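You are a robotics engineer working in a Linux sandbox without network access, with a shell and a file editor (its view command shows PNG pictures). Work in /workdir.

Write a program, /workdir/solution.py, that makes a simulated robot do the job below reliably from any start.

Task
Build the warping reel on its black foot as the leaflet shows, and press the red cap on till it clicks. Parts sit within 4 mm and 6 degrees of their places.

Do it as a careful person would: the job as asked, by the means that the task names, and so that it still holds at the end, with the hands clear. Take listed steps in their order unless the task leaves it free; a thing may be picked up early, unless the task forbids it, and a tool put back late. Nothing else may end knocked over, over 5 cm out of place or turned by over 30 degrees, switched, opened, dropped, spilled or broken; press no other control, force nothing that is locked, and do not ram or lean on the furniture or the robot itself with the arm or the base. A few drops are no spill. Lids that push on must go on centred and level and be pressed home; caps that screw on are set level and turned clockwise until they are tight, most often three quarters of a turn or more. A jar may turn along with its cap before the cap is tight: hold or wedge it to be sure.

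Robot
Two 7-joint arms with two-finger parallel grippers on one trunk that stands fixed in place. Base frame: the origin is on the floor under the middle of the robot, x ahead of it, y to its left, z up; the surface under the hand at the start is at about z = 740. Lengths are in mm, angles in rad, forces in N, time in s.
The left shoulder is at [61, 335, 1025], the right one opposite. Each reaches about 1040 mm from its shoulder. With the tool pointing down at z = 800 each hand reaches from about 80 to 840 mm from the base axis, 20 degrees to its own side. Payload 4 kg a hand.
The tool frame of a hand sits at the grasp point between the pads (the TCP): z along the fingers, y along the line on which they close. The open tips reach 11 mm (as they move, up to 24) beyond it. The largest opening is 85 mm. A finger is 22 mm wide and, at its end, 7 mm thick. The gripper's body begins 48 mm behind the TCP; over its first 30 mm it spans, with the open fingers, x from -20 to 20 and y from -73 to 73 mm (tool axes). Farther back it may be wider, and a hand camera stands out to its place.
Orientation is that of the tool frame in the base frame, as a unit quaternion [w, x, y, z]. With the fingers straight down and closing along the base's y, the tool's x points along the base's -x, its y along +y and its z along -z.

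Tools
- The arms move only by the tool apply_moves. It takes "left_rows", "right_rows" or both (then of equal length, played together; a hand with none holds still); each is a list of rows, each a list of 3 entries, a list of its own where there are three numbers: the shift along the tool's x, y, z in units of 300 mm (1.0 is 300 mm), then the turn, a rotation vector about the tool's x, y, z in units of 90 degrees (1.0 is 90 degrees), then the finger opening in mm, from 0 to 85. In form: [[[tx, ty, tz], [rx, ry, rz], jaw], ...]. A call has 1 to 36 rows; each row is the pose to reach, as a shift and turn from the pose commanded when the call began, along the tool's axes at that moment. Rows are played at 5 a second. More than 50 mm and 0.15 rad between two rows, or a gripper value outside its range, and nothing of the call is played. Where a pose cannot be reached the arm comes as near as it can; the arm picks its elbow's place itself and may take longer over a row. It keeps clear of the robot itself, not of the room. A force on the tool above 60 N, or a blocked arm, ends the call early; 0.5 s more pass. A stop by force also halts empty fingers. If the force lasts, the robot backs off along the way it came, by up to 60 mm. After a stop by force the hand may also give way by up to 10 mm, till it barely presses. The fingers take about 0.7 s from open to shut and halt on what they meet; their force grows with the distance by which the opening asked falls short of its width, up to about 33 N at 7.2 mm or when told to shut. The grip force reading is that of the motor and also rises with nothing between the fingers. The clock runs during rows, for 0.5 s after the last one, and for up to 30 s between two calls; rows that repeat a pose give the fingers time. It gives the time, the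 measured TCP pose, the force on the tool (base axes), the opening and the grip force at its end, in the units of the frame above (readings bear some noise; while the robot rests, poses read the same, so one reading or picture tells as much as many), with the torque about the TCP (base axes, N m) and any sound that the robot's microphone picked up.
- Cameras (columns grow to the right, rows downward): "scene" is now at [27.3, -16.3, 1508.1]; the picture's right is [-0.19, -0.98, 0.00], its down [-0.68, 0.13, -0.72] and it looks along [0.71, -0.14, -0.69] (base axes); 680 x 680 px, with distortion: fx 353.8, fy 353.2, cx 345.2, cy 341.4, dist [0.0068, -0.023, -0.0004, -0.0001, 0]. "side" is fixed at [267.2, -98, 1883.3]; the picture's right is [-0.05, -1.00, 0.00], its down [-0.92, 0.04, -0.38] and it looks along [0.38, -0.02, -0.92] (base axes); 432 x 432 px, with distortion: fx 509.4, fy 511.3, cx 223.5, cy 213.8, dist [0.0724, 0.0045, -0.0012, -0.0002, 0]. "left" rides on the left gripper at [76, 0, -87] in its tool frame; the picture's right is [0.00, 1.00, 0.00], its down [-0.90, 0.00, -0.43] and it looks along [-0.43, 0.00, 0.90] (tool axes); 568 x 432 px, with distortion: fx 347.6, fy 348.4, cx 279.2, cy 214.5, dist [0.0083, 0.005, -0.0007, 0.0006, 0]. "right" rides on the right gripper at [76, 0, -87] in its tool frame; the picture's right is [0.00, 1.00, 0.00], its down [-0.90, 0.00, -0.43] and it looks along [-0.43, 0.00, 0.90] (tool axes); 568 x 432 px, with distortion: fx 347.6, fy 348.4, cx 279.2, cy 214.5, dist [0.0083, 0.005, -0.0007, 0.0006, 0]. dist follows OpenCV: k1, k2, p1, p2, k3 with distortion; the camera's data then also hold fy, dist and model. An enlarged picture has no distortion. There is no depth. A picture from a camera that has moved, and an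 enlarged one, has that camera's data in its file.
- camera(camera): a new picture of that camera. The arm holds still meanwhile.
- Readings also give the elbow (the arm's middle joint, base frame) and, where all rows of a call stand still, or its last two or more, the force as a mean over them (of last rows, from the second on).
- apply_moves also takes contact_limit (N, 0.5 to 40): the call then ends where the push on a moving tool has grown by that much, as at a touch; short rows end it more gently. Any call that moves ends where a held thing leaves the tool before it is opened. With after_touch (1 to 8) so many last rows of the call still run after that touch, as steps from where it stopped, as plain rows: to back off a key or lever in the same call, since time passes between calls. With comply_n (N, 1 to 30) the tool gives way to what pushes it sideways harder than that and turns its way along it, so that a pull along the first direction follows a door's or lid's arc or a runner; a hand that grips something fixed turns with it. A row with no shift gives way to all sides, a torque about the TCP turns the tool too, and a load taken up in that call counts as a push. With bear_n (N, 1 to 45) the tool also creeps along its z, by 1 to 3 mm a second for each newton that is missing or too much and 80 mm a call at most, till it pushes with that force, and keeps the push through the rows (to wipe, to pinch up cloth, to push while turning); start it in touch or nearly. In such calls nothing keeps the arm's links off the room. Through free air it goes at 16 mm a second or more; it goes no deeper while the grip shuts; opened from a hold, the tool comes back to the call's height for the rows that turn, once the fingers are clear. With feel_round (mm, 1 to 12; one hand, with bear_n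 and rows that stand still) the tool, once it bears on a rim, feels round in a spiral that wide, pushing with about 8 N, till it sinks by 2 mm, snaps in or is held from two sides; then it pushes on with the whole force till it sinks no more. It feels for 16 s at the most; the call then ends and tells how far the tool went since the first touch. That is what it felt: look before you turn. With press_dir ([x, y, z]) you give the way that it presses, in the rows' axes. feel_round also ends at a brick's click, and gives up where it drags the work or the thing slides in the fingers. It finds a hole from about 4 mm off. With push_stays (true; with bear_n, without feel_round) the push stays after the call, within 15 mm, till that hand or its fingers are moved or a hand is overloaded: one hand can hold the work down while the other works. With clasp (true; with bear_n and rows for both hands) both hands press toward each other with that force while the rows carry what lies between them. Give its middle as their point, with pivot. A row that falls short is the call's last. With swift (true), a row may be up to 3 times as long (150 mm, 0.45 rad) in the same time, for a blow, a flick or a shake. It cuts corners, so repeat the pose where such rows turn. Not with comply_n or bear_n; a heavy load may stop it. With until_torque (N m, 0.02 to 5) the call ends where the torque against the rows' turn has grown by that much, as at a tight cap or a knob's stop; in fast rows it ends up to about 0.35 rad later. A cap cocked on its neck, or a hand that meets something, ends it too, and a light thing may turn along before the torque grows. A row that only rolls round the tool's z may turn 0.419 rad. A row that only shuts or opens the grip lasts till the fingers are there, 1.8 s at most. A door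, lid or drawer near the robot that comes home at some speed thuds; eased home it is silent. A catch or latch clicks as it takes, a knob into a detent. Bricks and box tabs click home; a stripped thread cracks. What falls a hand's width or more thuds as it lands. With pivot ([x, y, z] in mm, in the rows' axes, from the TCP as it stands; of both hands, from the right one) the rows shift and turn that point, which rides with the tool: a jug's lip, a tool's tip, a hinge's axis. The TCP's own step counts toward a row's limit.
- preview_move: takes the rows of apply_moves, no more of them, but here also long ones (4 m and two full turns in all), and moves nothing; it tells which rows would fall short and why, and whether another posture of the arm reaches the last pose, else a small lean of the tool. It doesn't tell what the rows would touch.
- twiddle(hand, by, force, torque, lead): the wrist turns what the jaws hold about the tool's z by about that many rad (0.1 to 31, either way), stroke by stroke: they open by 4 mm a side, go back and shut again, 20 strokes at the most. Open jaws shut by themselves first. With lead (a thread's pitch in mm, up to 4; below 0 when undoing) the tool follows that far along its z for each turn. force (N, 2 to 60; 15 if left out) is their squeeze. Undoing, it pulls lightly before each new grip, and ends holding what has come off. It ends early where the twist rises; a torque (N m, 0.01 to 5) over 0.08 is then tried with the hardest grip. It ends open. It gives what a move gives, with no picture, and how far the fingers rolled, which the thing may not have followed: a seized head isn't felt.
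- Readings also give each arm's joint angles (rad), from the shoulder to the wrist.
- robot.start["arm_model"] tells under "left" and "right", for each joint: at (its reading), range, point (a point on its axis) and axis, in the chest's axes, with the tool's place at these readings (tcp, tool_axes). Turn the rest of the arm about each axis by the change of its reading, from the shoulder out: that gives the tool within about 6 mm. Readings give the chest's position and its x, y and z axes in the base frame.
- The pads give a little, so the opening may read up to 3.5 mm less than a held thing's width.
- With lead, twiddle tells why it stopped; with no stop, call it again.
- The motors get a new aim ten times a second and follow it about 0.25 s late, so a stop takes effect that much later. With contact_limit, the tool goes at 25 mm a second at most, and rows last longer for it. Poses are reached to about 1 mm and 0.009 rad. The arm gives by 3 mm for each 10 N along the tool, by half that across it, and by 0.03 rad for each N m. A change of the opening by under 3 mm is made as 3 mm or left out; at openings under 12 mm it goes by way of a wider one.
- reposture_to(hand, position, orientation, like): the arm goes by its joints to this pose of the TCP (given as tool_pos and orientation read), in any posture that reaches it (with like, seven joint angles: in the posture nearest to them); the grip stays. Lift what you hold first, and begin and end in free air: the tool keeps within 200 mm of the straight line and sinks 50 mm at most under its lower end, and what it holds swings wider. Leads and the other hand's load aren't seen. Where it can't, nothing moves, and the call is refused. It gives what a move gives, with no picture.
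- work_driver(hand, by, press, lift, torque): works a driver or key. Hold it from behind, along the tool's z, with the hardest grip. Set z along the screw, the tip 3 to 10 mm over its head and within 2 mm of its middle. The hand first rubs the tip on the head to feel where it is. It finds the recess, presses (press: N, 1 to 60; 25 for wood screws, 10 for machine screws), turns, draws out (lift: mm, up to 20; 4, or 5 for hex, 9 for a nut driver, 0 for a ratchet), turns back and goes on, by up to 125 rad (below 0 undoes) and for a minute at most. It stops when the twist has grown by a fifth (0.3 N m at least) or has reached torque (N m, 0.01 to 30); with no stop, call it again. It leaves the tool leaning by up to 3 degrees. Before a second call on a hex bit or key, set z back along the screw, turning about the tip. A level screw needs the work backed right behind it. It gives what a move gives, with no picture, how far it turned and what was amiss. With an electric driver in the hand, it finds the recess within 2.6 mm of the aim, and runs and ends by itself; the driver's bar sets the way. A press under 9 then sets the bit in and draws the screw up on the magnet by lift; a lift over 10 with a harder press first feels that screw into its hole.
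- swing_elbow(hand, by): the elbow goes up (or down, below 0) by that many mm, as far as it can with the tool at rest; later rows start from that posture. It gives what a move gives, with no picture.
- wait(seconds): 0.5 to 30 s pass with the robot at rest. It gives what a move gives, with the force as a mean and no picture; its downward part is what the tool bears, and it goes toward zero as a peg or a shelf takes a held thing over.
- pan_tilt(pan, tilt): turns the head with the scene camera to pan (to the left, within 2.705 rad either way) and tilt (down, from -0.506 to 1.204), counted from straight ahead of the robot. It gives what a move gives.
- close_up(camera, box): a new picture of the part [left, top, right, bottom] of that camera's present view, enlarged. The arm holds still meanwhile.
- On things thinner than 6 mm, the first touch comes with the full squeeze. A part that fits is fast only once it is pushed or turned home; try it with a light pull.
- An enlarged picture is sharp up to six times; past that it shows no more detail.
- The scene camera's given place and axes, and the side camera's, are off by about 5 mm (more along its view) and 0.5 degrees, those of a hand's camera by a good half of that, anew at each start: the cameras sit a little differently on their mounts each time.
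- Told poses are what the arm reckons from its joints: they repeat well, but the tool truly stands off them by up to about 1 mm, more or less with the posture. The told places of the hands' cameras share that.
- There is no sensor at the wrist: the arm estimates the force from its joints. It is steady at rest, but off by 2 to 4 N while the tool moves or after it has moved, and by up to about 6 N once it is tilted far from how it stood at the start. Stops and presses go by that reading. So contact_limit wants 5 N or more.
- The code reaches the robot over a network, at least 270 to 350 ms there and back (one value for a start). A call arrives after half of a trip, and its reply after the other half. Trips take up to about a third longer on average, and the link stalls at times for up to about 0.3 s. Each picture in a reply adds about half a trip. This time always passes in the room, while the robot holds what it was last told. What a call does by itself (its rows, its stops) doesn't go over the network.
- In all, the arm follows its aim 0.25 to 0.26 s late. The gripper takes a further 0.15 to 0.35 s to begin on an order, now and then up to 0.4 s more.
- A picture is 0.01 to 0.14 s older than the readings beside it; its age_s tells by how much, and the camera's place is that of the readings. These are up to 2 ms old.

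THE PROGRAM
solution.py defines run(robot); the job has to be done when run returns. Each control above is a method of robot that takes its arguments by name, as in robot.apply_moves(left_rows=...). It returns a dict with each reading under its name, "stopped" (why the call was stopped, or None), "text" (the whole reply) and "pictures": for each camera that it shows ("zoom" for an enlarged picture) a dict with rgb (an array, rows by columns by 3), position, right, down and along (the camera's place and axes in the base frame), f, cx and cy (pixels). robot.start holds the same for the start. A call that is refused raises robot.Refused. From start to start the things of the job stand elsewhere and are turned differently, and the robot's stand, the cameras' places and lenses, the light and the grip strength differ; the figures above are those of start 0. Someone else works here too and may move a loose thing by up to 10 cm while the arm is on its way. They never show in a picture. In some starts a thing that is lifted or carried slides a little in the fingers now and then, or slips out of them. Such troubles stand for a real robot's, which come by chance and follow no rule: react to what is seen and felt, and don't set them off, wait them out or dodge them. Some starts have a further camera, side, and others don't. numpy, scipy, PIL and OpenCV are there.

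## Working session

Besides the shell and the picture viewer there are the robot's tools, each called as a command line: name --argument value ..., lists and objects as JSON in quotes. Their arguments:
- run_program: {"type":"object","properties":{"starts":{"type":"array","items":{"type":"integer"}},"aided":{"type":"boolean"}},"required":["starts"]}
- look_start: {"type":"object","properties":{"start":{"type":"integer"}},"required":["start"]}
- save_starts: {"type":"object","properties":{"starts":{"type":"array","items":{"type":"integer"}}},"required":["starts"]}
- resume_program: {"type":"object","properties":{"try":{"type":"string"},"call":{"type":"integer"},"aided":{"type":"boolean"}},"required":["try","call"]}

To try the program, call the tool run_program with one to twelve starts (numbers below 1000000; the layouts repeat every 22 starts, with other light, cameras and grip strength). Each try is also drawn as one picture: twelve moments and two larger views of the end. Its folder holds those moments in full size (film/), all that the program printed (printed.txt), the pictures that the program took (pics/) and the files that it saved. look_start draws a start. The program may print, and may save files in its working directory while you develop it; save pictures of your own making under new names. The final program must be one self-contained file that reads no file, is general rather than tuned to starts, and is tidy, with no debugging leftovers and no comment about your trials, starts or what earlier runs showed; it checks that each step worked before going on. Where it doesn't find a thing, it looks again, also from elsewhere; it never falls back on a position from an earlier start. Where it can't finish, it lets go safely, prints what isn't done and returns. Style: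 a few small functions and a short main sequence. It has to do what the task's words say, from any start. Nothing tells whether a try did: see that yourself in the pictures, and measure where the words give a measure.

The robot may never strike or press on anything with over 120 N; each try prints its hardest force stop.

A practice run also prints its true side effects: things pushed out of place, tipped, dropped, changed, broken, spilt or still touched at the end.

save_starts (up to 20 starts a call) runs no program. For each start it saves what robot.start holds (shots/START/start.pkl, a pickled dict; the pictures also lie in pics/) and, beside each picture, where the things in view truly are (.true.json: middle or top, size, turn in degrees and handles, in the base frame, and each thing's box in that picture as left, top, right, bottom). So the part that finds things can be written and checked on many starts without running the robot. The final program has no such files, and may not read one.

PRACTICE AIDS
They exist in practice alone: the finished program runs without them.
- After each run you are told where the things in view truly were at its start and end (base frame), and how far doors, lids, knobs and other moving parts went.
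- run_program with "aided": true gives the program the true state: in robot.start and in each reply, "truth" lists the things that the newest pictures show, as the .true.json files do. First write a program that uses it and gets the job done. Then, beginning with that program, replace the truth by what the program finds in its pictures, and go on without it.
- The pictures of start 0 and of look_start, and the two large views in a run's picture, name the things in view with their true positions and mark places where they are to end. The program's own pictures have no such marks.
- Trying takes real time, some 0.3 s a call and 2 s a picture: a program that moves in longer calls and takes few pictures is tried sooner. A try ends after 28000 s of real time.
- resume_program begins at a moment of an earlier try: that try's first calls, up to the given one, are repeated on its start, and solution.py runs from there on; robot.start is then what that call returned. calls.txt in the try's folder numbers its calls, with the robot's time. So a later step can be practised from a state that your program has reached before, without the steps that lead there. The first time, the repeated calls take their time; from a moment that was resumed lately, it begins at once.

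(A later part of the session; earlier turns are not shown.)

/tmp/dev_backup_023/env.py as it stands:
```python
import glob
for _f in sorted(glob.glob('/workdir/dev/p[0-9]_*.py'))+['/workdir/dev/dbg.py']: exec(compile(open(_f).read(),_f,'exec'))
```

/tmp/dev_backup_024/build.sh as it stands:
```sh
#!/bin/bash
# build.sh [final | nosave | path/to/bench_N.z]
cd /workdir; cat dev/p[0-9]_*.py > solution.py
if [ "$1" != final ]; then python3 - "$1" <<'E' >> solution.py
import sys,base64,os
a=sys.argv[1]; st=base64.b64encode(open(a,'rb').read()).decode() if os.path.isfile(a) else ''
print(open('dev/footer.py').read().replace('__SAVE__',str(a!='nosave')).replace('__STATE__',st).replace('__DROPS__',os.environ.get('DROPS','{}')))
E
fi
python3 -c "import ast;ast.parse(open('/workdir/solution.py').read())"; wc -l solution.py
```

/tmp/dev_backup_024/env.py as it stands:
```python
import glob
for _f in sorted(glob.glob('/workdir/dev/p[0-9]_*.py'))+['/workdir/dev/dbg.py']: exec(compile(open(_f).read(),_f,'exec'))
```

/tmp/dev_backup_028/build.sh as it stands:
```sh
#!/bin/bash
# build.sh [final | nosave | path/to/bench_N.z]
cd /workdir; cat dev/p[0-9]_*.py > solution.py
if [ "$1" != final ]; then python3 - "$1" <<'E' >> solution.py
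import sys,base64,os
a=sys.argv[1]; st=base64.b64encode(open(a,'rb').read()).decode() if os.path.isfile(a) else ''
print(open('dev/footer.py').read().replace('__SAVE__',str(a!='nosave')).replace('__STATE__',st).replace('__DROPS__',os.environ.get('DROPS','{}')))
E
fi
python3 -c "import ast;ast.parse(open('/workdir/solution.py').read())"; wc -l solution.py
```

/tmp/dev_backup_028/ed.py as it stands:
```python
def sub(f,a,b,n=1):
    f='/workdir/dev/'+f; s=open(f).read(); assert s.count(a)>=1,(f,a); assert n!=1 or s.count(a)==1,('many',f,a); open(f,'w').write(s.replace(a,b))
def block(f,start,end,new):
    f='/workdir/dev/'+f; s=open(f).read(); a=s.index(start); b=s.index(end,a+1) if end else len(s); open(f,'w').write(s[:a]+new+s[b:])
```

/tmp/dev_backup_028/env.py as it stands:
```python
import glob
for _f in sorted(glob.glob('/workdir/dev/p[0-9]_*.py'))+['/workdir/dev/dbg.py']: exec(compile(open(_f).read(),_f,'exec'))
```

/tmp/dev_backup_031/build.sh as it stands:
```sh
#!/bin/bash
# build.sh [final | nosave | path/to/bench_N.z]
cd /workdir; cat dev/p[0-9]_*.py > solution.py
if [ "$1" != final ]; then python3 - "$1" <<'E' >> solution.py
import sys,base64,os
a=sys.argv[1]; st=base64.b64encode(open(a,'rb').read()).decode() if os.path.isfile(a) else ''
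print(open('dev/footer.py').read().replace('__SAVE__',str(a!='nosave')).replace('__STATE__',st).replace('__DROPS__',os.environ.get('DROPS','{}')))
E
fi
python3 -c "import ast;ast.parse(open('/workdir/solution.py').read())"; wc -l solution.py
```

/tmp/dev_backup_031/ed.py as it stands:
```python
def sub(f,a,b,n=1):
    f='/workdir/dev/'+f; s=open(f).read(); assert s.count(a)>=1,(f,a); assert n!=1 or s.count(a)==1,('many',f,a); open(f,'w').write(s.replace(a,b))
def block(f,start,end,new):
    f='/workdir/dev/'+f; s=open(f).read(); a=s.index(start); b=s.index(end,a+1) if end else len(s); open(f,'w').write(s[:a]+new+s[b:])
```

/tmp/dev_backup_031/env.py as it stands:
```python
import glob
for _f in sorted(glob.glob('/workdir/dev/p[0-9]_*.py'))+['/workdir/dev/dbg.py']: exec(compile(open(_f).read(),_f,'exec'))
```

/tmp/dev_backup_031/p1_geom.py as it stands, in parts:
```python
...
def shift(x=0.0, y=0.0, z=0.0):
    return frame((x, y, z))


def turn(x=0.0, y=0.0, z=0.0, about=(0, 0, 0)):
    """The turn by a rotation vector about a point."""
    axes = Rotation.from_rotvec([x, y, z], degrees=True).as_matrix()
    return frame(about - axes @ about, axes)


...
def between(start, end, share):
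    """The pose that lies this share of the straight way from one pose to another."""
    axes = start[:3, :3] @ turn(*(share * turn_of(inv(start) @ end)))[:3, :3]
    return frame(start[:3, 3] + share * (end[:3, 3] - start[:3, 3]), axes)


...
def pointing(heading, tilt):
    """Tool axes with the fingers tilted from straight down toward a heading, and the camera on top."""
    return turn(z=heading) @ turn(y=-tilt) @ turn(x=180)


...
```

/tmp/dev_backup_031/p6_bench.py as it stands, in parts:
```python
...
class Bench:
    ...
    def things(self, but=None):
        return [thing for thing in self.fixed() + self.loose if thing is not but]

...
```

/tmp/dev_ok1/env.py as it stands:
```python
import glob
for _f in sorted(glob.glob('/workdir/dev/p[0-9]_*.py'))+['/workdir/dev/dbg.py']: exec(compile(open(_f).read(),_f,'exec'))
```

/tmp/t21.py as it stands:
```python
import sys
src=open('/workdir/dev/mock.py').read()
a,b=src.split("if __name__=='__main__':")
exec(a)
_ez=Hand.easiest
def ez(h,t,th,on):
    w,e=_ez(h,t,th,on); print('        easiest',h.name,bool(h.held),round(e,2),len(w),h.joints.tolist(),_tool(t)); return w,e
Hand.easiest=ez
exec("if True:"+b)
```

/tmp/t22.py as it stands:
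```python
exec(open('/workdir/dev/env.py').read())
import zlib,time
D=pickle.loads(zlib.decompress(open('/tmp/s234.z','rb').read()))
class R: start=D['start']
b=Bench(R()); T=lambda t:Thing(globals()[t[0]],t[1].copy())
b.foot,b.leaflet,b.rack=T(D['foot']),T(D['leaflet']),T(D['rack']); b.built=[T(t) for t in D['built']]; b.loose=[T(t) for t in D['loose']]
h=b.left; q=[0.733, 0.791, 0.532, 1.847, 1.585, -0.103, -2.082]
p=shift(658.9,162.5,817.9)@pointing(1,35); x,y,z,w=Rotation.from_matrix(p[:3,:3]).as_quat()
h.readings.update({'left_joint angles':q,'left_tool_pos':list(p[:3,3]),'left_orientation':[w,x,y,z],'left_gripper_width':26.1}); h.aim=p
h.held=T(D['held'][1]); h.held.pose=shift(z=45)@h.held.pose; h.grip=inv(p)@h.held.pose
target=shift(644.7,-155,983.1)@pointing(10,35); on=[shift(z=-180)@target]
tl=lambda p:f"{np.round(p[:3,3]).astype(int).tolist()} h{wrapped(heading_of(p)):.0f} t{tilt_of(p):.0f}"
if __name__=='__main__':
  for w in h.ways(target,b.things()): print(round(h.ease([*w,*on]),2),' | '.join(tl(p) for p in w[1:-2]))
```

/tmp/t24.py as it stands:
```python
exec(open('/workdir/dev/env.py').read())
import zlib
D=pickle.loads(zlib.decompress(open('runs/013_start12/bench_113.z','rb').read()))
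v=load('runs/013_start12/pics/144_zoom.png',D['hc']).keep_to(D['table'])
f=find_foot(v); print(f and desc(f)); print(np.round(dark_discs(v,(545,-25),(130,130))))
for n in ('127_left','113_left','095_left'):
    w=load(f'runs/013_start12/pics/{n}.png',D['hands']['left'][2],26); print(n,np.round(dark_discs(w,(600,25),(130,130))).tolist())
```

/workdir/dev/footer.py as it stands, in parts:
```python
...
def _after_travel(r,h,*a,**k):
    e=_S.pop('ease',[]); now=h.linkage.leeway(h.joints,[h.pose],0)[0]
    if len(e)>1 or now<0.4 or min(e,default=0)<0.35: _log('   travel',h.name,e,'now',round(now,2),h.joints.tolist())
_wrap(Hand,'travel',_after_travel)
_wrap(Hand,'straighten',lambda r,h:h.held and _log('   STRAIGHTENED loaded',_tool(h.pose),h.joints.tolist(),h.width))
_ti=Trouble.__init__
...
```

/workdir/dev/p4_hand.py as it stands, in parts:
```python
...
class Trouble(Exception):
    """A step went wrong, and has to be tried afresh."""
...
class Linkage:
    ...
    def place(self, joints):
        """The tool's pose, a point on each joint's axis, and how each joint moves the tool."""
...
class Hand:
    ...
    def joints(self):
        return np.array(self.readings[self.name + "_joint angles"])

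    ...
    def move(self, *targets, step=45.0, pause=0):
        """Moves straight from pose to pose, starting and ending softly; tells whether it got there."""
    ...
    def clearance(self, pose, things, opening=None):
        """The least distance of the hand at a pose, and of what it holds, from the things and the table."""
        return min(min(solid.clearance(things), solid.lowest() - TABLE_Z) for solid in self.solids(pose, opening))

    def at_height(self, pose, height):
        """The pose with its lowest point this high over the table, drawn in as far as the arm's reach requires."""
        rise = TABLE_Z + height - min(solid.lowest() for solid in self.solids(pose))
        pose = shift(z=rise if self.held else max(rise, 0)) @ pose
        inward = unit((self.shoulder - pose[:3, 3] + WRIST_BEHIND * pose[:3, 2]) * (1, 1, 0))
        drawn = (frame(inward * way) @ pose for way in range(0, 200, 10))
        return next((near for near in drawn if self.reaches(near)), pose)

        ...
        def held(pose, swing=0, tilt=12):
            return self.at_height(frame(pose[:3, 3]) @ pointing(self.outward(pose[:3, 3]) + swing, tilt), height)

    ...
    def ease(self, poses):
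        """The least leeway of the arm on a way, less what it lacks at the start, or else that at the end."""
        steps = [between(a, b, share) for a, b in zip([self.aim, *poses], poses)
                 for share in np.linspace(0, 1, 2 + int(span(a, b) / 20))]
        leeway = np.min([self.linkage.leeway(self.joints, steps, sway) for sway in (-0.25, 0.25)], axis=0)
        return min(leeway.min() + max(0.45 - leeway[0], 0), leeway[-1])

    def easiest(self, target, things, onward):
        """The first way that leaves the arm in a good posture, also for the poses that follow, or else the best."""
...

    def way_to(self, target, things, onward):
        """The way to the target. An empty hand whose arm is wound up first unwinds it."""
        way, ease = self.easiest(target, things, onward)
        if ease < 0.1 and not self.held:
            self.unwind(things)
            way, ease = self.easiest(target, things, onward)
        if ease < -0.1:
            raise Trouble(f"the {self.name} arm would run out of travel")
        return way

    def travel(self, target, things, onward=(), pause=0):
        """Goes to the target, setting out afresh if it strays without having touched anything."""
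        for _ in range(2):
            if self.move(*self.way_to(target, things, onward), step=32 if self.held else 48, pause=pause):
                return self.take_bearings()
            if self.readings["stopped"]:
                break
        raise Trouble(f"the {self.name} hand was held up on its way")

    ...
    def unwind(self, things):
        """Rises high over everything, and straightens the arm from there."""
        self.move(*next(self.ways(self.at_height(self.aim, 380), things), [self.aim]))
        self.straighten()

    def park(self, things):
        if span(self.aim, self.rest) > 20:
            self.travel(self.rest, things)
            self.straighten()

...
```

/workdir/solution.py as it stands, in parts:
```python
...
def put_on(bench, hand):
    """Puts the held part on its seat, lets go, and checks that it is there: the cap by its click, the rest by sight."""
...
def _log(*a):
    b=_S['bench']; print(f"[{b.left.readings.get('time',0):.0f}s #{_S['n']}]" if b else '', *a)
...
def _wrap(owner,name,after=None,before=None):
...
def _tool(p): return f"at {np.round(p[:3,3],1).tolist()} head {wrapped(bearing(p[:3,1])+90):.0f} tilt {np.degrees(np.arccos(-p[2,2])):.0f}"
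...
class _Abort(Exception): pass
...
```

resume_program --try "031_start234" --call 119

```text
start 234: the program ran to its end; ended at 918 s after 239 calls; force stops 0; side effects: none; picture: runs/036_start234/film.png
truly, at the start (base frame, mm): reel foot middle [692.0, -118.0, 841.0], turned -45.0 degrees; cross arm middle [714.0, 106.0, 755.0], turned 0.0 degrees; cross arm middle [714.0, 162.0, 755.0], turned 0.0 degrees; cross arm middle [713.0, 218.0, 755.0], turned 0.0 degrees; cross arm middle [713.0, 274.0, 755.0], turned 0.0 degrees; reel stave middle [710.0, -330.0, 824.0], turned -90.0 degrees; reel stave middle [710.0, -390.0, 824.0], turned -90.0 degrees; reel stave middle [768.0, -330.0, 824.0], turned -90.0 degrees; reel stave middle [768.0, -390.0, 824.0], turned -90.0 degrees; white bearing ring middle [711.0, -451.0, 748.0], turned -21.0 degrees; red end cap middle [817.0, -364.0, 749.0], turned -86.0 degrees
truly, at the end (base frame, mm): reel foot middle [692.0, -118.0, 841.0], turned -45.0 degrees; cross arm middle [691.0, -118.0, 783.0], turned -79.0 degrees; cross arm middle [691.0, -118.0, 783.0], turned 10.0 degrees; cross arm middle [691.0, -118.0, 921.0], turned -79.0 degrees; cross arm middle [691.0, -118.0, 921.0], turned 10.0 degrees; reel stave middle [713.0, -230.0, 852.0], turned -66.0 degrees; reel stave middle [805.0, -98.0, 852.0], turned -76.0 degrees; reel stave middle [669.0, -5.0, 852.0], turned -41.0 degrees; reel stave middle [578.0, -138.0, 852.0], turned -37.0 degrees; white bearing ring middle [692.0, -118.0, 770.0], turned -52.0 degrees; red end cap middle [692.0, -118.0, 941.0], turned -70.0 degrees; blue towel middle [640.0, 467.0, 766.0], its own corners [[584.0, 380.0, 749.0], [617.0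, 435.0, 741.0], [675.0, 550.0, 741.0], [580.0, 430.0, 754.0]], 16% lying open
44.9, -155.0, 983.7] head 9 tilt 35 [0.88, 0.958, -0.044, 0.707, 0.599, 1.211, -1.203]
[822s #320] over: off [ 0.3 -0.4 37.9]
[833s #322]    PRESS {'contact_limit': 16} [ 636.6 -128.   955.1] [ 636.6 -127.3  954.5] [0.6, -1.4, -2.3] None
[840s #323]    PRESS {'contact_limit': 16} [ 636.6 -128.   947.4] [ 636.9 -127.7  947.4] [-0.1, -0.1, -2.1] None
[842s #324] lowered: True off [ 0.5  0.6 -1.1] [0.2, -0.7, -0.6]
[846s #327]    seated? cross arm [689.7, -117.9, 921.5] yaw 10.4 lean [0.3, 0.1] DOWN 0.86 1.0
[848s #328] SAVED 9 built
[854s #330]    fit follow_foot foot [692.0, -116.7, 740.0] yaw 0.0 lean [-0.0, -0.0] True 0.66
[854s #330]    upright? True 1 [ 716. -230.] 0.76 lean [-12.3   4. ] 0.42 glint [1.05]
[854s #330]    upright? True 1 [668.  -3.] 0.82 lean [ 5.3 -0.4] 0.85 glint [1.05]
[854s #330]    upright? True 1 [805. -97.] 0.84 lean [-1.1 -0.4] 0.83 glint [1.18]
[854s #330]    upright? True 1 [ 577. -137.] 0.83 lean [-1.4  0.1] 0.82 glint [1.07]
[864s #334]    fit inspect rack [700.5, -358.1, 740.0] yaw -0.3 lean [-0.0, -0.0] True 0.55
[864s #334] scan 2 cap sure
[864s #334]       cap [817.8, -362.7, 751.0] yaw -0.1 lean [0.7, 0.2] True 0.61
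[864s #334]    CPU scan 3.5
[864s #334] TAKE cap [817.8, -362.7, 751.0] yaw -0.1 lean [0.7, 0.2] at [811.6, -362.5, 769.7] head -1 tilt 19
[871s #336]    fit take cap [817.6, -363.3, 750.8] yaw -0.1 lean [0.1, -0.1] True 0.75
[884s #344] took right 21.8 at [811.3, -363.8, 814.5] head -0 tilt 20 [0.072, 1.042, 0.311, 0.988, -0.389, 0.808, 0.257]
[893s #345]    CPU travel 1.8
[893s #345]    travel right [1.07, 1.14] now 1.49 [0.55, 0.595, 0.356, 1.326, -0.234, 0.899, 0.077]
[893s #347] held cap [669.9, -120.7, 963.6] yaw 14.9 lean [-0.8, 0.3] moved [ 0.4  1.  -0.4] [-0.1 -0.5  0.1] 0.75
[893s #347]    fit follow_foot foot [692.4, -117.1, 740.0] yaw -0.0 lean [0.0, -0.0] True 0.74
[893s #347]    fit measure_seat x [692.1, -117.1, 740.0] yaw 0.0 lean [0.0, -0.0] True 0.84
[893s #347] seat [ 692.1 -117.1  941. ] at [663.1, -123.2, 983.0] head 14 tilt 21 [0.55, 0.595, 0.356, 1.326, -0.234, 0.899, 0.077]
[899s #350] over: off [ 0.1  0.3 17.8]
[902s #351] lowered: True off [0.4 0.3 2.1] [-2.7, 0.2, 4.7]
[902s #352]    SOUND 'heard' snap ['heard: snap']
[904s #352]    PRESS {'bear_n': 14} [ 685.7 -119.7  959. ] [ 685.7 -119.9  961.6] [-6.1, -1.2, 13.5] None
[906s #353]    PRESS {'bear_n': 2} [ 685.7 -119.9  961.6] [ 685.9 -119.9  961.7] [-1.5, 0.2, 1.9] None
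[910s #356] SAVED 10 built
[918s #358] END wall 1017 cpu 75
```

```bash
cd /workdir; grep "^\[" runs/036_start234/printed.txt | cut -c1-170 | head -32; OMP_NUM_THREADS=1 python3 /tmp/t21.py 17 -v | tail -22
```

```text
[360s #120]    travel left [-0.7, -0.84, -0.7, -0.87, -0.7, -0.88, -0.71, -0.76, -0.79, -0.71, -0.73, -0.75, -0.87, -0.72, -0.77, -0.79, -0.72, -0.74, -0.11, 0.57, -0.13,
[360s #121] held cross arm [469.4, 199.9, 774.1] yaw -90.2 lean [0.1, 0.6] DOWN moved [-0.4 -0.5 -0.2] [ 0.5  0.  -0.1] 0.92
[370s #125] TAKE cross arm [470.5, 199.9, 749.0] yaw -90.0 lean [0.0, -0.0] DOWN at [470.5, 252.9, 767.2] head -90 tilt 35
[372s #127]    fit take cross arm [470.6, 200.0, 749.1] yaw -90.3 lean [-0.0, 0.1] DOWN True 0.93
[382s #133] took left 26.1 at [470.9, 253.4, 812.5] head -90 tilt 35 [-0.175, 0.709, 0.093, 1.941, 2.26, -0.892, -0.604]
[396s #135]    travel left [0.55, -0.79, -0.83, 0.69] now 1.12 [1.169, 0.876, 0.752, 1.04, -0.094, 0.976, -0.869]
[396s #137] held cross arm [684.5, -89.1, 963.5] yaw 9.1 lean [-2.3, -0.1] DOWN moved [-0.7  0.3 -0.3] [-0.4  2.2  0.1] 0.91
[396s #137]    fit follow_foot foot [690.7, -118.3, 740.0] yaw -0.0 lean [-0.0, -0.0] True 0.76
[396s #137]    fit measure_seat x [690.5, -118.3, 740.0] yaw 0.0 lean [-0.0, -0.0] True 0.69
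[396s #137] seat [ 690.5 -118.3  783. ] at [632.4, -98.0, 982.8] head 9 tilt 35 [1.169, 0.876, 0.752, 1.04, -0.094, 0.976, -0.869]
[405s #143] over: off [ -0.5  -0.3 175.9]
[425s #148]    PRESS {'contact_limit': 16} [ 637.8 -127.7  813.3] [ 638.1 -127.2  813.6] [-0.1, -2.1, -2.0] None
[433s #149]    PRESS {'contact_limit': 16} [ 637.8 -127.7  804.8] [ 637.8 -127.1  805.3] [0.5, -1.1, -2.3] None
[433s #150]    stopped: stopped in row 4 (left hand): the force on the tool changed by as much as was asked; the commanded pose now li
[435s #150]    held at [ 690.6 -118.1  786. ] [-0.1, -0.6, -1.2]
[435s #150] lowered: True off [0.1 0.2 3. ] [-0.1, -0.6, -1.2]
[438s #153]    seated? cross arm [690.2, -118.0, 784.0] yaw 9.9 lean [0.3, 0.0] DOWN 0.82 1.0
[440s #154] SAVED 3 built
[459s #161]    fit inspect rack [700.2, -358.5, 740.0] yaw 0.3 lean [0.0, -0.0] True 0.77
[459s #161] scan 2 stave sure
[459s #161]       stave [710.5, -328.8, 824.7] yaw 0.3 lean [-0.1, 0.2] True 0.78
[459s #161]       stave [768.3, -328.3, 824.7] yaw 0.3 lean [-0.1, 0.0] True 0.73
[459s #161]       stave [710.7, -388.5, 824.8] yaw 0.3 lean [-0.0, -0.1] True 0.73
[459s #161]       stave [768.6, -388.2, 824.7] yaw 0.3 lean [0.1, -0.1] True 0.72
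[459s #161]       rack [700.2, -358.5, 740.0] yaw 0.3 lean [0.0, -0.0] False 0.78
[459s #161] TAKE stave [710.5, -328.8, 824.7] yaw 0.3 lean [-0.1, 0.2] at [707.6, -328.6, 874.0] head -1 tilt 28
[463s #163]    fit take stave [710.3, -328.6, 824.8] yaw 0.3 lean [0.1, -0.1] True 0.72
[474s #168] took right 17.9 at [707.8, -329.0, 919.7] head -1 tilt 28 [0.044, 0.611, 0.065, 1.559, -0.066, 0.483, 0.033]
[478s #169]    travel right [1.52, 1.54] now 1.63 [0.072, 0.571, -0.066, 1.588, -0.042, 0.494, 0.154]
[478s #171] held stave [689.8, -236.4, 883.8] yaw 15.0 lean [-0.2, 0.3] moved [0.5 0.9 0.5] [-0.2 -0.2  0. ] 0.76
[478s #171]    fit follow_foot foot [691.5, -116.5, 740.0] yaw -0.0 lean [0.0, 0.0] True 0.79
[478s #171]    fit measure_seat x [712.0, -230.2, 782.0] yaw -79.8 lean [-0.0, -0.0] True 0.78
     reposture False [-0.611, 0.09, 0.005, 1.855, -0.03, 0.936, 0.107]
        easiest left False 1.37 5 [-1.0, 0.112, -0.425, 1.843, 0.038, 0.936, 0.041] [561.0, 192.0, 939.0] head -24 tilt 28
        easiest left False 1.37 1 [-0.246, 0.414, -0.604, 1.937, 0.409, 0.395, -0.178] [499.0, 55.0, 939.0] head -24 tilt 28
  take cross arm at [593.  95. 755.] yaw -3.00 axis [0. 0.] left [540.0, 98.0, 773.0] head -3 tilt 35
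        easiest left False 0.99 1 [0.335, 0.366, -0.356, 1.949, 0.575, 0.423, -0.692] [540.0, 98.0, 815.0] head -3 tilt 35
        easiest left True 0.75 5 [1.126, 0.742, 0.71, 2.112, 0.806, -0.153, -1.462] [682.0, -25.0, 983.0] head -60 tilt 35
     put cross arm at [683.  -86.  781.5] yaw -60.00 axis [ 0. -0.] [656.0, -40.0, 800.0] head -60 tilt 35
     cpu 1.1 least 0.93
  take cross arm at [645. 144. 755.] yaw 1.00 axis [ 0. -0.] DOWN left [592.0, 143.0, 773.0] head 1 tilt 35
        easiest left False 0.22 5 [0.626, 0.877, 0.425, 1.521, 1.826, -0.684, -1.479] [592.0, 143.0, 815.0] head 1 tilt 35
     reposture False [-0.611, 0.091, 0.005, 1.854, -0.031, 0.936, 0.108]
        easiest left False 0.52 5 [-0.611, 0.091, 0.005, 1.854, -0.031, 0.936, 0.108] [592.0, 143.0, 815.0] head 1 tilt 35
        easiest left True -1.16 5 [1.013, 0.796, 0.776, 2.026, 1.215, -0.219, -1.844] [622.0, -87.0, 983.0] head 30 tilt 35
the left arm would run out of travel
        easiest left True -1.16 5 [1.013, 0.796, 0.776, 2.026, 1.215, -0.219, -1.844] [593.0, -101.0, 983.0] head 30 tilt 35
the left arm would run out of travel
     cpu 8.8 least 0.31
        easiest left True 0.47 8 [1.013, 0.796, 0.776, 2.026, 1.215, -0.219, -1.844] [470.0, -147.0, 792.0] head -90 tilt 35
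     put cross arm at [ 470. -200.  749.] yaw -90.00 axis [ 0. -0.] DOWN [470.0, -147.0, 765.0] head -90 tilt 35
        easiest left False 0.24 7 [0.963, 0.92, 0.594, 1.693, 1.632, -0.923, -1.034] [400.0, 560.0, 1030.0] head 30 tilt 15
     reposture False [-0.611, 0.091, 0.005, 1.854, -0.031, 0.936, 0.108]
   built 2 yaw -60 robot s 213 cpu 23
```

```bash
cd /workdir; cat > /tmp/t23.py <<'E'
__name__='x'
exec(open('/tmp/t22.py').read())
def test(q,p,target):
    x,y,z,w=Rotation.from_matrix(p[:3,:3]).as_quat()
    h.readings.update({'left_joint angles':q,'left_tool_pos':list(p[:3,3]),'left_orientation':[w,x,y,z]}); h.aim=p; on=[shift(z=-180)@target]
    print('state',q,'plain',round(h.ease([h.at_height(p,220),h.at_height(target,220),target,*on]),2))
    ax=h.linkage.place(np.array(q))[2][5,3:]*-np.sign(q[5])
    out=[]
    for th in (10,15,20,25,30,40):
        f=turn(*(th*ax),about=p[:3,3])@p
        out.append((th,round(h.ease([f,h.at_height(f,220),h.at_height(target,220),target,*on]),2),round(h.ease([f,h.at_height(p,220),h.at_height(target,220),target,*on]),2),tl(f)[-9:]))
    print('  flip',out)
    out=[]
    for sw in (-45,-30,-20,20,30,45):
        f=turn(z=sw,about=p[:3,3])@p
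        out.append((sw,round(h.ease([f,h.at_height(f,220),h.at_height(target,220),target,*on]),2),round(h.ease([h.at_height(f,220),h.at_height(target,220),target,*on]),2)))
    print('  swing',out)
test([0.733, 0.791, 0.532, 1.847, 1.585, -0.103, -2.082],p,target)
test([0.609, 0.756, 0.353, 1.845, 1.105, -0.009, -1.538],p,target)
test([1.013, 0.796, 0.776, 2.026, 1.215, -0.219, -1.844],shift(592,143,818)@pointing(1,35),shift(622,-87,983)@pointing(30,35))
test([0.876, 0.806, 0.883, 2.126, 1.07, -0.351, -1.647],shift(594,256,818)@pointing(9,35),shift(576,-7,983)@pointing(15,35))
test([0.592, 0.695, 0.646, 2.19, 0.699, -0.314, -1.083],shift(584,311,818)@pointing(9,35),shift(576,-7,983)@pointing(15,35))
E
python3 /tmp/t23.py
```

```text
state [0.733, 0.791, 0.532, 1.847, 1.585, -0.103, -2.082] plain -0.8
  flip [(10, np.float64(-0.77), np.float64(-0.78), '8] h6 t40'), (15, np.float64(-0.76), np.float64(-0.78), '8] h9 t43'), (20, np.float64(-0.76), np.float64(-0.78), '] h12 t46'), (25, np.float64(-0.75), np.float64(-0.77), '] h16 t50'), (30, np.float64(-0.75), np.float64(-0.77), '] h19 t53'), (40, np.float64(-0.75), np.float64(-0.77), '] h27 t61')]
  swing [(-45, np.float64(-0.82), np.float64(-0.85)), (-30, np.float64(-0.82), np.float64(-0.83)), (-20, np.float64(-0.82), np.float64(-0.82)), (20, np.float64(-0.79), np.float64(-0.79)), (30, np.float64(-0.79), np.float64(-0.79)), (45, np.float64(-0.79), np.float64(-0.79))]
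state [0.609, 0.756, 0.353, 1.845, 1.105, -0.009, -1.538] plain 1.05
  flip [(10, np.float64(1.06), np.float64(1.06), '8] h7 t35'), (15, np.float64(1.06), np.float64(1.06), '] h10 t35'), (20, np.float64(1.06), np.float64(1.06), '] h13 t36'), (25, np.float64(1.06), np.float64(1.06), '] h16 t37'), (30, np.float64(1.06), np.float64(1.06), '] h19 t38'), (40, np.float64(1.06), np.float64(1.06), '] h26 t41')]
  swing [(-45, np.float64(-0.89), np.float64(0.83)), (-30, np.float64(-0.88), np.float64(1.04)), (-20, np.float64(-0.81), np.float64(1.04)), (20, np.float64(1.06), np.float64(1.06)), (30, np.float64(1.06), np.float64(1.06)), (45, np.float64(1.06), np.float64(1.06))]
state [1.013, 0.796, 0.776, 2.026, 1.215, -0.219, -1.844] plain -1.06
  flip [(10, np.float64(0.87), np.float64(0.87), '8] h7 t38'), (15, np.float64(0.87), np.float64(0.87), '] h10 t40'), (20, np.float64(0.87), np.float64(0.87), '] h13 t42'), (25, np.float64(0.81), np.float64(0.81), '] h17 t44'), (30, np.float64(0.82), np.float64(0.82), '] h20 t47'), (40, np.float64(0.85), np.float64(0.85), '] h28 t53')]
  swing [(-45, np.float64(-1.03), np.float64(-1.11)), (-30, np.float64(-1.05), np.float64(-1.05)), (-20, np.float64(-1.06), np.float64(-1.05)), (20, np.float64(-1.06), np.float64(-1.06)), (30, np.float64(-1.06), np.float64(-1.06)), (45, np.float64(-1.07), np.float64(-1.06))]
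state [0.876, 0.806, 0.883, 2.126, 1.07, -0.351, -1.647] plain -0.46
  flip [(10, np.float64(0.92), np.float64(0.92), '] h15 t36'), (15, np.float64(0.92), np.float64(0.92), '] h18 t37'), (20, np.float64(0.92), np.float64(0.92), '] h21 t38'), (25, np.float64(1.0), np.float64(1.0), '] h24 t40'), (30, np.float64(0.92), np.float64(0.92), '] h28 t41'), (40, np.float64(0.89), np.float64(0.89), '] h35 t46')]
  swing [(-45, np.float64(-0.43), np.float64(-0.55)), (-30, np.float64(-0.46), np.float64(-0.58)), (-20, np.float64(-0.49), np.float64(-0.44)), (20, np.float64(0.75), np.float64(-0.47)), (30, np.float64(0.87), np.float64(-0.47)), (45, np.float64(0.83), np.float64(-0.68))]
state [0.592, 0.695, 0.646, 2.19, 0.699, -0.314, -1.083] plain 1.06
  flip [(10, np.float64(1.18), np.float64(1.15), '] h14 t31'), (15, np.float64(1.2), np.float64(1.17), '] h16 t29'), (20, np.float64(1.21), np.float64(1.18), '] h18 t27'), (25, np.float64(1.21), np.float64(1.18), '] h20 t25'), (30, np.float64(1.22), np.float64(1.19), '] h22 t23'), (40, np.float64(1.23), np.float64(1.2), '] h26 t20')]
  swing [(-45, np.float64(-0.67), np.float64(-0.6)), (-30, np.float64(-0.7), np.float64(-0.63)), (-20, np.float64(-0.73), np.float64(-0.65)), (20, np.float64(1.24), np.float64(1.24)), (30, np.float64(1.22), np.float64(1.24)), (45, np.float64(1.15), np.float64(1.24))]
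```

```bash
cd /workdir; python3 - <<'E'
s=open('/tmp/t23.py').read()
a=s.index("    ax=h.link"); b=s.index("test([0.733")
s=s[:a]+'''    for r in (15,25):
        print('  nod',r,[(a,float(round(h.ease([p@turn(r*np.cos(np.radians(a)),r*np.sin(np.radians(a))),h.at_height(p,220),h.at_height(target,220),target,*on]),2))) for a in range(0,360,30)])
'''+s[b:]
open('/tmp/t24.py','w').write(s)
E
python3 /tmp/t24.py
```

```text
state [0.733, 0.791, 0.532, 1.847, 1.585, -0.103, -2.082] plain -0.8
  nod 15 [(0, -0.79), (30, -0.78), (60, 0.58), (90, 0.54), (120, 0.91), (150, -0.81), (180, -0.84), (210, -0.83), (240, -0.81), (270, -0.82), (300, -0.82), (330, -0.81)]
  nod 25 [(0, -0.79), (30, -0.77), (60, 0.34), (90, -1.07), (120, -0.77), (150, -0.82), (180, -0.85), (210, -0.84), (240, -0.82), (270, -0.84), (300, -0.85), (330, -0.82)]
state [0.609, 0.756, 0.353, 1.845, 1.105, -0.009, -1.538] plain 1.05
  nod 15 [(0, 1.06), (30, 1.07), (60, 0.78), (90, -0.79), (120, -0.79), (150, -0.79), (180, -0.82), (210, 1.03), (240, 1.03), (270, 1.03), (300, 1.03), (330, 1.04)]
  nod 25 [(0, 1.06), (30, 1.01), (60, 0.54), (90, -0.78), (120, -0.77), (150, -0.82), (180, -0.86), (210, 0.98), (240, 1.02), (270, 1.02), (300, 1.02), (330, 1.04)]
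state [1.013, 0.796, 0.776, 2.026, 1.215, -0.219, -1.844] plain -1.06
  nod 15 [(0, -1.07), (30, 0.94), (60, 0.72), (90, 0.68), (120, -1.06), (150, -1.07), (180, -1.08), (210, -1.1), (240, -1.07), (270, -1.07), (300, -1.06), (330, -1.06)]
  nod 25 [(0, -1.02), (30, 0.94), (60, 0.54), (90, 0.5), (120, -1.08), (150, -1.06), (180, -1.07), (210, -1.12), (240, -1.08), (270, -1.08), (300, -1.05), (330, -1.04)]
state [0.876, 0.806, 0.883, 2.126, 1.07, -0.351, -1.647] plain -0.46
  nod 15 [(0, 0.81), (30, 0.89), (60, 0.69), (90, -0.57), (120, -0.46), (150, -0.52), (180, -0.52), (210, -0.55), (240, -0.47), (270, -0.5), (300, -0.53), (330, -0.5)]
  nod 25 [(0, 1.0), (30, 0.87), (60, 0.52), (90, 0.52), (120, -0.46), (150, -0.5), (180, -0.5), (210, -0.58), (240, -0.49), (270, -0.52), (300, -0.51), (330, -0.6)]
state [0.592, 0.695, 0.646, 2.19, 0.699, -0.314, -1.083] plain 1.06
  nod 15 [(0, 1.18), (30, 0.96), (60, 0.89), (90, 0.71), (120, 0.68), (150, -0.53), (180, -0.55), (210, -0.58), (240, -0.61), (270, 0.99), (300, 1.04), (330, 1.16)]
  nod 25 [(0, 1.08), (30, 0.81), (60, 0.71), (90, 0.33), (120, 0.27), (150, -0.53), (180, -0.65), (210, -0.62), (240, -0.43), (270, 0.96), (300, 1.01), (330, 1.17)]
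```

```bash
cd /workdir; cat > /tmp/e5.py <<'E'
from ed import *
block('p4_hand.py','    def way_to(','    def travel(','''    def way_to(self, target, things, onward):
        """The way to the target. If the arm would get wound up on it, its posture is put right first."""
        way, ease = self.easiest(target, things, onward)
        if ease < 0.1:
            if self.held:
                self.nod([target, *onward], things)
            else:
                self.unwind(things)
            way, ease = self.easiest(target, things, onward)
        if ease < -0.1:
            raise Trouble(f"the {self.name} arm would run out of travel")
        return way

''')
sub('p4_hand.py','''    def park(self''','''    def nod(self, onward, things):
        """Tips the tool to the side that best suits the poses ahead, taking the wrist through its straight position."""
        nods = [shift(z=20) @ self.aim @ turn(z=side) @ turn(x=15) @ turn(z=-side) for side in range(0, 360, 20)]
        nods = [pose for pose in nods if min(self.clearance(between(self.aim, pose, share), things)
                                             for share in (0.5, 1)) > 8]
        self.move(max([self.aim, *nods], key=lambda pose: self.ease([pose, self.at_height(pose, 220), *onward])))

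    def park(self''')
E
PYTHONPATH=dev python3 /tmp/e5.py; python3 - <<'E'
s=open('/tmp/t23.py').read()
a=s.index("    ax=h.link"); b=s.index("test([0.733")
s=s[:a]+'''    h.held.pose=p@h.grip
    nods=[(a,shift(z=20)@p@turn(z=a)@turn(x=15)@turn(z=-a)) for a in range(0,360,20)]
    print('  nod',[(a,float(round(h.ease([n,h.at_height(n,220),target,*on]),1)),int(h.clearance(n,b.things()))) for a,n in nods])
'''+s[b:]
open('/tmp/t24.py','w').write(s)
E
python3 /tmp/t24.py; OMP_NUM_THREADS=1 python3 /tmp/t21.py 17 -v | grep -A12 "take cross arm at .645"
```

```text
state [0.733, 0.791, 0.532, 1.847, 1.585, -0.103, -2.082] plain -0.8
  nod [(0, -0.8, 30), (20, -0.8, 30), (40, 0.8, 30), (60, 0.6, 30), (80, 0.6, 30), (100, 0.6, 29), (120, -0.8, 29), (140, -0.8, 30), (160, -0.9, 30), (180, -0.9, 30), (200, -0.9, 30), (220, -0.9, 30), (240, -0.8, 30), (260, -0.8, 25), (280, -0.8, 21), (300, -0.8, 9), (320, -0.8, 18), (340, -0.8, 30)]
state [0.609, 0.756, 0.353, 1.845, 1.105, -0.009, -1.538] plain 1.05
  nod [(0, 1.1, 30), (20, 1.1, 30), (40, 1.1, 30), (60, 0.8, 30), (80, 0.8, 30), (100, 0.8, 29), (120, -0.8, 29), (140, -0.8, 30), (160, -0.9, 30), (180, -0.9, 30), (200, 1.0, 30), (220, 1.0, 30), (240, 1.0, 30), (260, 1.0, 25), (280, 1.0, 21), (300, 1.0, 9), (320, 1.0, 18), (340, 1.1, 30)]
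state [1.013, 0.796, 0.776, 2.026, 1.215, -0.219, -1.844] plain -1.06
  nod [(0, -1.1, 30), (20, -1.0, 30), (40, 1.0, 30), (60, 0.8, 30), (80, 0.7, 30), (100, 0.7, 30), (120, -1.0, 30), (140, -1.1, 30), (160, -1.1, 30), (180, -1.1, 30), (200, -1.2, 30), (220, -1.1, 30), (240, -1.1, 30), (260, -1.1, 25), (280, -1.1, 25), (300, -1.1, 26), (320, -1.1, 21), (340, -1.1, 30)]
state [0.876, 0.806, 0.883, 2.126, 1.07, -0.351, -1.647] plain -0.46
  nod [(0, -0.4, 30), (20, 1.0, 30), (40, 0.8, 30), (60, 0.7, 30), (80, 0.7, 30), (100, 0.7, 30), (120, -0.4, 30), (140, -0.5, 30), (160, -0.5, 30), (180, -0.6, 30), (200, -0.7, 30), (220, -0.8, 14), (240, -0.5, 5), (260, -0.5, 0), (280, -0.5, 0), (300, -0.5, 4), (320, -0.5, 13), (340, -0.4, 30)]
state [0.592, 0.695, 0.646, 2.19, 0.699, -0.314, -1.083] plain 1.06
  nod [(0, 1.2, 30), (20, 1.1, 30), (40, 1.0, 30), (60, 0.9, 30), (80, 0.8, 30), (100, 0.7, 30), (120, 0.7, 30), (140, -0.5, 30), (160, -0.7, 30), (180, -0.9, 30), (200, -0.7, 30), (220, -0.9, 19), (240, 0.9, 15), (260, 1.0, 20), (280, 1.0, 25), (300, 1.0, 30), (320, 1.1, 30), (340, 1.2, 30)]
  take cross arm at [645. 144. 755.] yaw 1.00 axis [ 0. -0.] DOWN left [592.0, 143.0, 773.0] head 1 tilt 35
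        easiest left False 0.22 5 [0.626, 0.877, 0.425, 1.521, 1.826, -0.684, -1.479] [592.0, 143.0, 815.0] head 1 tilt 35
     reposture False [-0.611, 0.091, 0.005, 1.854, -0.031, 0.936, 0.108]
        easiest left False 0.52 5 [-0.611, 0.091, 0.005, 1.854, -0.031, 0.936, 0.108] [592.0, 143.0, 815.0] head 1 tilt 35
        easiest left True -1.16 5 [1.013, 0.796, 0.776, 2.026, 1.215, -0.219, -1.844] [622.0, -87.0, 983.0] head 30 tilt 35
        easiest left True 0.97 5 [1.278, 0.928, 0.942, 2.02, 1.031, -0.031, -1.884] [622.0, -87.0, 983.0] head 30 tilt 35
     put cross arm at [683.  -86.  781.5] yaw 30.00 axis [ 0. -0.] DOWN [637.0, -113.0, 800.0] head 30 tilt 35
     cpu 6.6 least 0.31
        easiest left False 1.03 5 [1.008, 1.156, 0.257, 0.802, 0.409, 1.141, -1.599] [400.0, 560.0, 1030.0] head 30 tilt 15
     reposture False [-0.611, 0.091, 0.005, 1.854, -0.031, 0.936, 0.108]
        easiest right False 1.56 5 [-0.611, 0.09, 0.005, 1.855, -0.03, 0.936, 0.107] [594.0, -456.0, 994.0] head -5 tilt 28
        easiest right False 1.56 1 [-0.423, 0.329, -0.18, 1.768, -0.049, 0.569, 0.215] [607.0, -306.0, 994.0] head -5 tilt 28
  take stave at [ 641. -356.  824.] yaw -93.00 axis [0. 0.] right [638.0, -356.0, 873.0] head -3 tilt 28
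```

```bash
cd /workdir; cat > /tmp/e6.py <<'E'
from ed import *
block('p4_hand.py','    def nod(','    def park(','''    def nod(self, onward, things):
        """Tips the tool to the side that best suits the poses ahead, taking the wrist through its straight position."""
        nods = [shift(z=20) @ self.aim @ turn(z=side) @ turn(x=15) @ turn(z=-side) for side in range(0, 360, 20)]
        eases = [self.ease([pose, self.at_height(pose, 220), *onward]) for pose in nods]
        eases = np.min([np.roll(eases, step) for step in (-1, 0, 1)], axis=0)
        for k in np.argsort(-eases):
            if eases[k] > 0.1 and self.clearance(nods[k], things) > 12:
                return self.move(nods[k])
        return False

''')
E
PYTHONPATH=dev python3 /tmp/e6.py; dev/build.sh /tmp/s234.z; cat >> solution.py <<'E'
_wrap(Hand,'nod',lambda r,h,*a:_log('NOD',r,_tool(h.pose),h.joints.tolist()))
def add_part(bench,failures):
    put_on(bench,bench.left); raise _Abort()
E
```

```text
2128 solution.py
```

resume_program --try "031_start234" --call 119

```text
start 234: the program ran to its end; ended at 406 s after 21 calls; force stops 0; side effects: none; picture: runs/037_start234/film.png
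truly, at the start (base frame, mm): reel foot middle [692.0, -118.0, 841.0], turned -45.0 degrees; cross arm middle [714.0, 106.0, 755.0], turned 0.0 degrees; cross arm middle [714.0, 162.0, 755.0], turned 0.0 degrees; cross arm middle [713.0, 218.0, 755.0], turned 0.0 degrees; cross arm middle [713.0, 274.0, 755.0], turned 0.0 degrees; reel stave middle [710.0, -330.0, 824.0], turned -90.0 degrees; reel stave middle [710.0, -390.0, 824.0], turned -90.0 degrees; reel stave middle [768.0, -330.0, 824.0], turned -90.0 degrees; reel stave middle [768.0, -390.0, 824.0], turned -90.0 degrees; white bearing ring middle [711.0, -451.0, 748.0], turned -21.0 degrees; red end cap middle [817.0, -364.0, 749.0], turned -86.0 degrees
truly, at the end (base frame, mm): reel foot middle [692.0, -118.0, 841.0], turned -45.0 degrees; cross arm middle [692.0, -118.0, 783.0], turned -80.0 degrees; cross arm middle [692.0, -118.0, 783.0], turned 10.0 degrees; cross arm middle [713.0, 218.0, 755.0], turned 0.0 degrees; cross arm middle [713.0, 274.0, 755.0], turned 0.0 degrees; reel stave middle [710.0, -330.0, 824.0], turned -90.0 degrees; reel stave middle [710.0, -390.0, 824.0], turned -90.0 degrees; reel stave middle [768.0, -330.0, 824.0], turned -90.0 degrees; reel stave middle [768.0, -390.0, 824.0], turned -90.0 degrees; white bearing ring middle [692.0, -118.0, 770.0], turned -52.0 degrees; red end cap middle [817.0, -364.0, 749.0], turned -86.0 degrees; stave rack middle [700.0, -360.0, 752.0], turned -90.0 degrees; warping reel leaflet middle [960.0, -123.0, 873.0], turned -89.0 degrees; arm board middle [714.0, 190.0, 743.0], turned -90.0 degrees
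[354s #120] NOD True at [658.6, 161.5, 838.3] head 6 tilt 49 [1.185, 1.063, 1.082, 1.957, 0.89, -0.293, -1.751]
[362s #121]    CPU travel 5.2
[362s #121]    travel left [-0.78, -0.8, -0.81, -0.78, -0.78, -0.79, -0.84, -0.81, -0.83, -0.83, -0.81, -0.81, -0.82, -0.85, -0.76, -0.75, 0.81, 0.53, 0.41, 0.37, -0.77, -0.82, -0.88, -0.9, -0.85, -0.82, -0.81, -0.81, -0.81, -0.8, -0.79, -0.77, 0.73] now 1.25 [0.935, 0.949, 0.113, 0.731, 0.468, 1.171, -1.166]
[362s #123] held cross arm [695.0, -147.4, 964.8] yaw 9.0 lean [-0.6, 0.1] DOWN moved [-0.5  0.9  0.7] [-0.1  0.7 -0.2] 0.91
[362s #123]    fit follow_foot foot [690.5, -117.6, 740.0] yaw 0.0 lean [-0.0, -0.0] True 0.78
[362s #123]    fit measure_seat x [690.1, -118.0, 740.0] yaw -0.0 lean [-0.0, 0.0] True 0.69
[362s #123] seat [ 690.1 -118.   783. ] at [642.5, -156.0, 982.4] head 9 tilt 35 [0.935, 0.949, 0.113, 0.731, 0.468, 1.171, -1.166]
[371s #129] over: off [ 1.000e-01 -0.000e+00  1.759e+02]
[391s #134]    PRESS {'contact_limit': 16} [ 637.7 -127.2  813.1] [ 638.1 -127.2  813.6] [-0.4, -0.7, -1.5] None
[399s #135]    PRESS {'contact_limit': 16} [ 637.7 -127.2  804.7] [ 638.1 -127.3  805.1] [-0.7, -0.6, -2.5] None
[400s #136] lowered: True off [0.2 0.3 0.2] [-0.1, -0.7, 0.7]
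[404s #139]    seated? cross arm [690.1, -117.7, 784.2] yaw 10.2 lean [0.4, 0.1] DOWN 0.79 1.0
[406s #140] SAVED 3 built
[406s #140] END wall 102 cpu 7
```

```bash
cd /workdir; python3 - <<'E'
s=open('/workdir/dev/footer.py').read()
s=s.replace("_wrap(Hand,'straighten',lambda r,h:h.held and _log('   STRAIGHTENED loaded',_tool(h.pose),h.joints.tolist(),h.width))","_wrap(Hand,'nod',lambda r,h,*a:_log('NOD',r,_tool(h.pose),h.joints.tolist())); _wrap(Hand,'unwind',lambda r,h,*a:_log('UNWOUND',h.name,h.joints.tolist()))")
s=s.replace("_log('   travel',h.name,e,","_log('   travel',h.name,e[:3],len(e),max(e,default=0),")
open('/workdir/dev/footer.py','w').write(s)
E
dev/build.sh /tmp/s244.z
```

```text
2128 solution.py
```

resume_program --try "031_start244" --call 327

```text
start 244: the program ran to its end; ended at 1030 s after 67 calls; force stops 0; side effects: none; picture: runs/038_start244/film.png
truly, at the start (base frame, mm): reel foot middle [649.0, -178.0, 841.0], turned -119.0 degrees; cross arm middle [701.0, 38.0, 755.0], turned 174.0 degrees; cross arm middle [711.0, 110.0, 755.0], turned -4.0 degrees; cross arm middle [715.0, 166.0, 755.0], turned -4.0 degrees; cross arm middle [718.0, 222.0, 755.0], turned -4.0 degrees; reel stave middle [714.0, -378.0, 824.0], turned -102.0 degrees; reel stave middle [702.0, -436.0, 824.0], turned -102.0 degrees; reel stave middle [771.0, -390.0, 824.0], turned -102.0 degrees; reel stave middle [758.0, -448.0, 824.0], turned -102.0 degrees; white bearing ring middle [638.0, -353.0, 750.0], turned -102.0 degrees; red end cap middle [596.0, -402.0, 755.0], turned -25.0 degrees; stave rack middle [698.0, -405.0, 752.0], turned -102.0 degrees
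truly, at the end (base frame, mm): reel foot middle [649.0, -178.0, 841.0], turned -119.0 degrees; cross arm middle [649.0, -177.0, 783.0], turned 96.0 degrees; cross arm middle [649.0, -177.0, 783.0], turned 6.0 degrees; cross arm middle [649.0, -178.0, 921.0], turned -84.0 degrees; cross arm middle [649.0, -178.0, 921.0], turned 6.0 degrees; reel stave middle [661.0, -292.0, 852.0], turned -90.0 degrees; reel stave middle [764.0, -166.0, 852.0], turned -56.0 degrees; reel stave middle [637.0, -64.0, 852.0], turned -68.0 degrees; reel stave middle [534.0, -189.0, 852.0], turned -56.0 degrees; white bearing ring middle [649.0, -177.0, 770.0], turned -73.0 degrees; red end cap middle [649.0, -178.0, 941.0], turned 168.0 degrees; blue towel middle [640.0, 416.0, 766.0], its own corners [[584.0, 330.0, 749.0], [617.0, 385.0, 741.0], [675.0, 500.0, 741.0], [580.0, 380.0, 754.0]], 16% lying open
ing ring 
[941s #363] scan 1 cap 
[941s #363]       cap [471.9, 198.0, 751.0] yaw 0.0 lean [0.0, 0.0] False 0.87
[941s #363] scan 1 stave 
[941s #363]       rack [700.0, -407.7, 740.0] yaw -11.5 lean [-0.0, 0.0] False 0.84
[951s #367]    fit inspect rack [700.9, -405.1, 740.0] yaw -11.8 lean [-0.0, 0.0] True 0.81
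[951s #367] scan 2 cap sure
[951s #367]       cap [471.9, 198.0, 751.0] yaw 0.0 lean [0.0, 0.0] False 0.0
[956s #369]    fit follow_foot foot [647.8, -176.1, 740.0] yaw 0.0 lean [0.0, 0.0] True 0.64
[956s #369]    upright? True 1 [ 661. -291.] 0.78 lean [-3.7  2.1] 0.68 glint [1.07]
[956s #369]    upright? True 1 [634. -61.] 0.8 lean [-0.8  0.8] 0.79 glint [1.1]
[956s #369]    upright? True 1 [ 763. -164.] 0.81 lean [ 3.5 -0.1] 0.77 glint [1.08]
[956s #369]    upright? True 1 [ 533. -188.] 0.8 lean [-4.1  2.4] 0.78 glint [1.09]
[966s #373]    fit inspect rack [700.9, -405.1, 740.0] yaw -11.8 lean [-0.0, 0.0] False 0.0
[966s #373] scan 2 cap sure
[966s #373]       cap [477.5, 199.0, 750.7] yaw -145.0 lean [0.3, 89.7] DOWN True 0.75
[966s #373]    CPU scan 3.8
[966s #373] TAKE cap [477.5, 199.0, 750.7] yaw -145.0 lean [0.3, 89.7] DOWN at [477.5, 208.4, 767.3] head 90 tilt 20
[977s #375]    fit take cap [477.7, 198.9, 750.5] yaw -151.7 lean [1.4, 88.6] DOWN True 0.7
[987s #380] took left 21.6 at [478.2, 208.7, 812.5] head 89 tilt 20 [-0.302, 0.695, -0.49, 1.916, -0.084, 0.569, -1.562]
[998s #382]    travel left [1.28, 0.93] 2 1.28 now 1.15 [1.185, 0.805, 0.824, 1.983, 0.497, -0.906, -0.805]
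[998s #384] held cap [609.0, -136.2, 965.5] yaw -44.8 lean [-0.1, 0.2] moved [-0.2  0.   0.2] [-0.1 -0.2 -0. ] 0.7
[998s #384]    fit follow_foot foot [650.1, -178.6, 740.0] yaw 0.0 lean [-0.0, 0.0] True 0.65
[998s #384]    fit measure_seat x [650.1, -178.8, 740.0] yaw 0.0 lean [0.0, -0.0] True 0.66
[998s #384] seat [ 650.1 -178.8  941. ] at [597.1, -124.0, 975.1] head -45 tilt 70 [1.185, 0.805, 0.824, 1.983, 0.497, -0.906, -0.805]
[1004s #386] over: off [-0.2 -0.1 17.9]
[1006s #387] lowered: True off [-0.2 -0.1  1.3] [-2.8, 1.3, 6.5]
[1006s #388]    SOUND 'heard' snap ['heard: snap']
[1008s #388]    PRESS {'bear_n': 14} [ 638.3 -166.6  949.2] [ 637.8 -166.1  950.9] [-5.3, 3.4, 12.5] None
[1010s #389]    PRESS {'bear_n': 2} [ 637.8 -166.1  950.9] [ 637.9 -166.3  951.1] [-1.0, 0.2, 1.5] None
[1016s #392] SAVED 10 built
[1024s #393]    travel left [-0.24, 0.06, -0.02] 4 0.72 now 1.04 [1.314, -0.476, 1.484, 1.885, 0.63, 1.1, -0.539]
[1030s #394] END wall 1602 cpu 72
```

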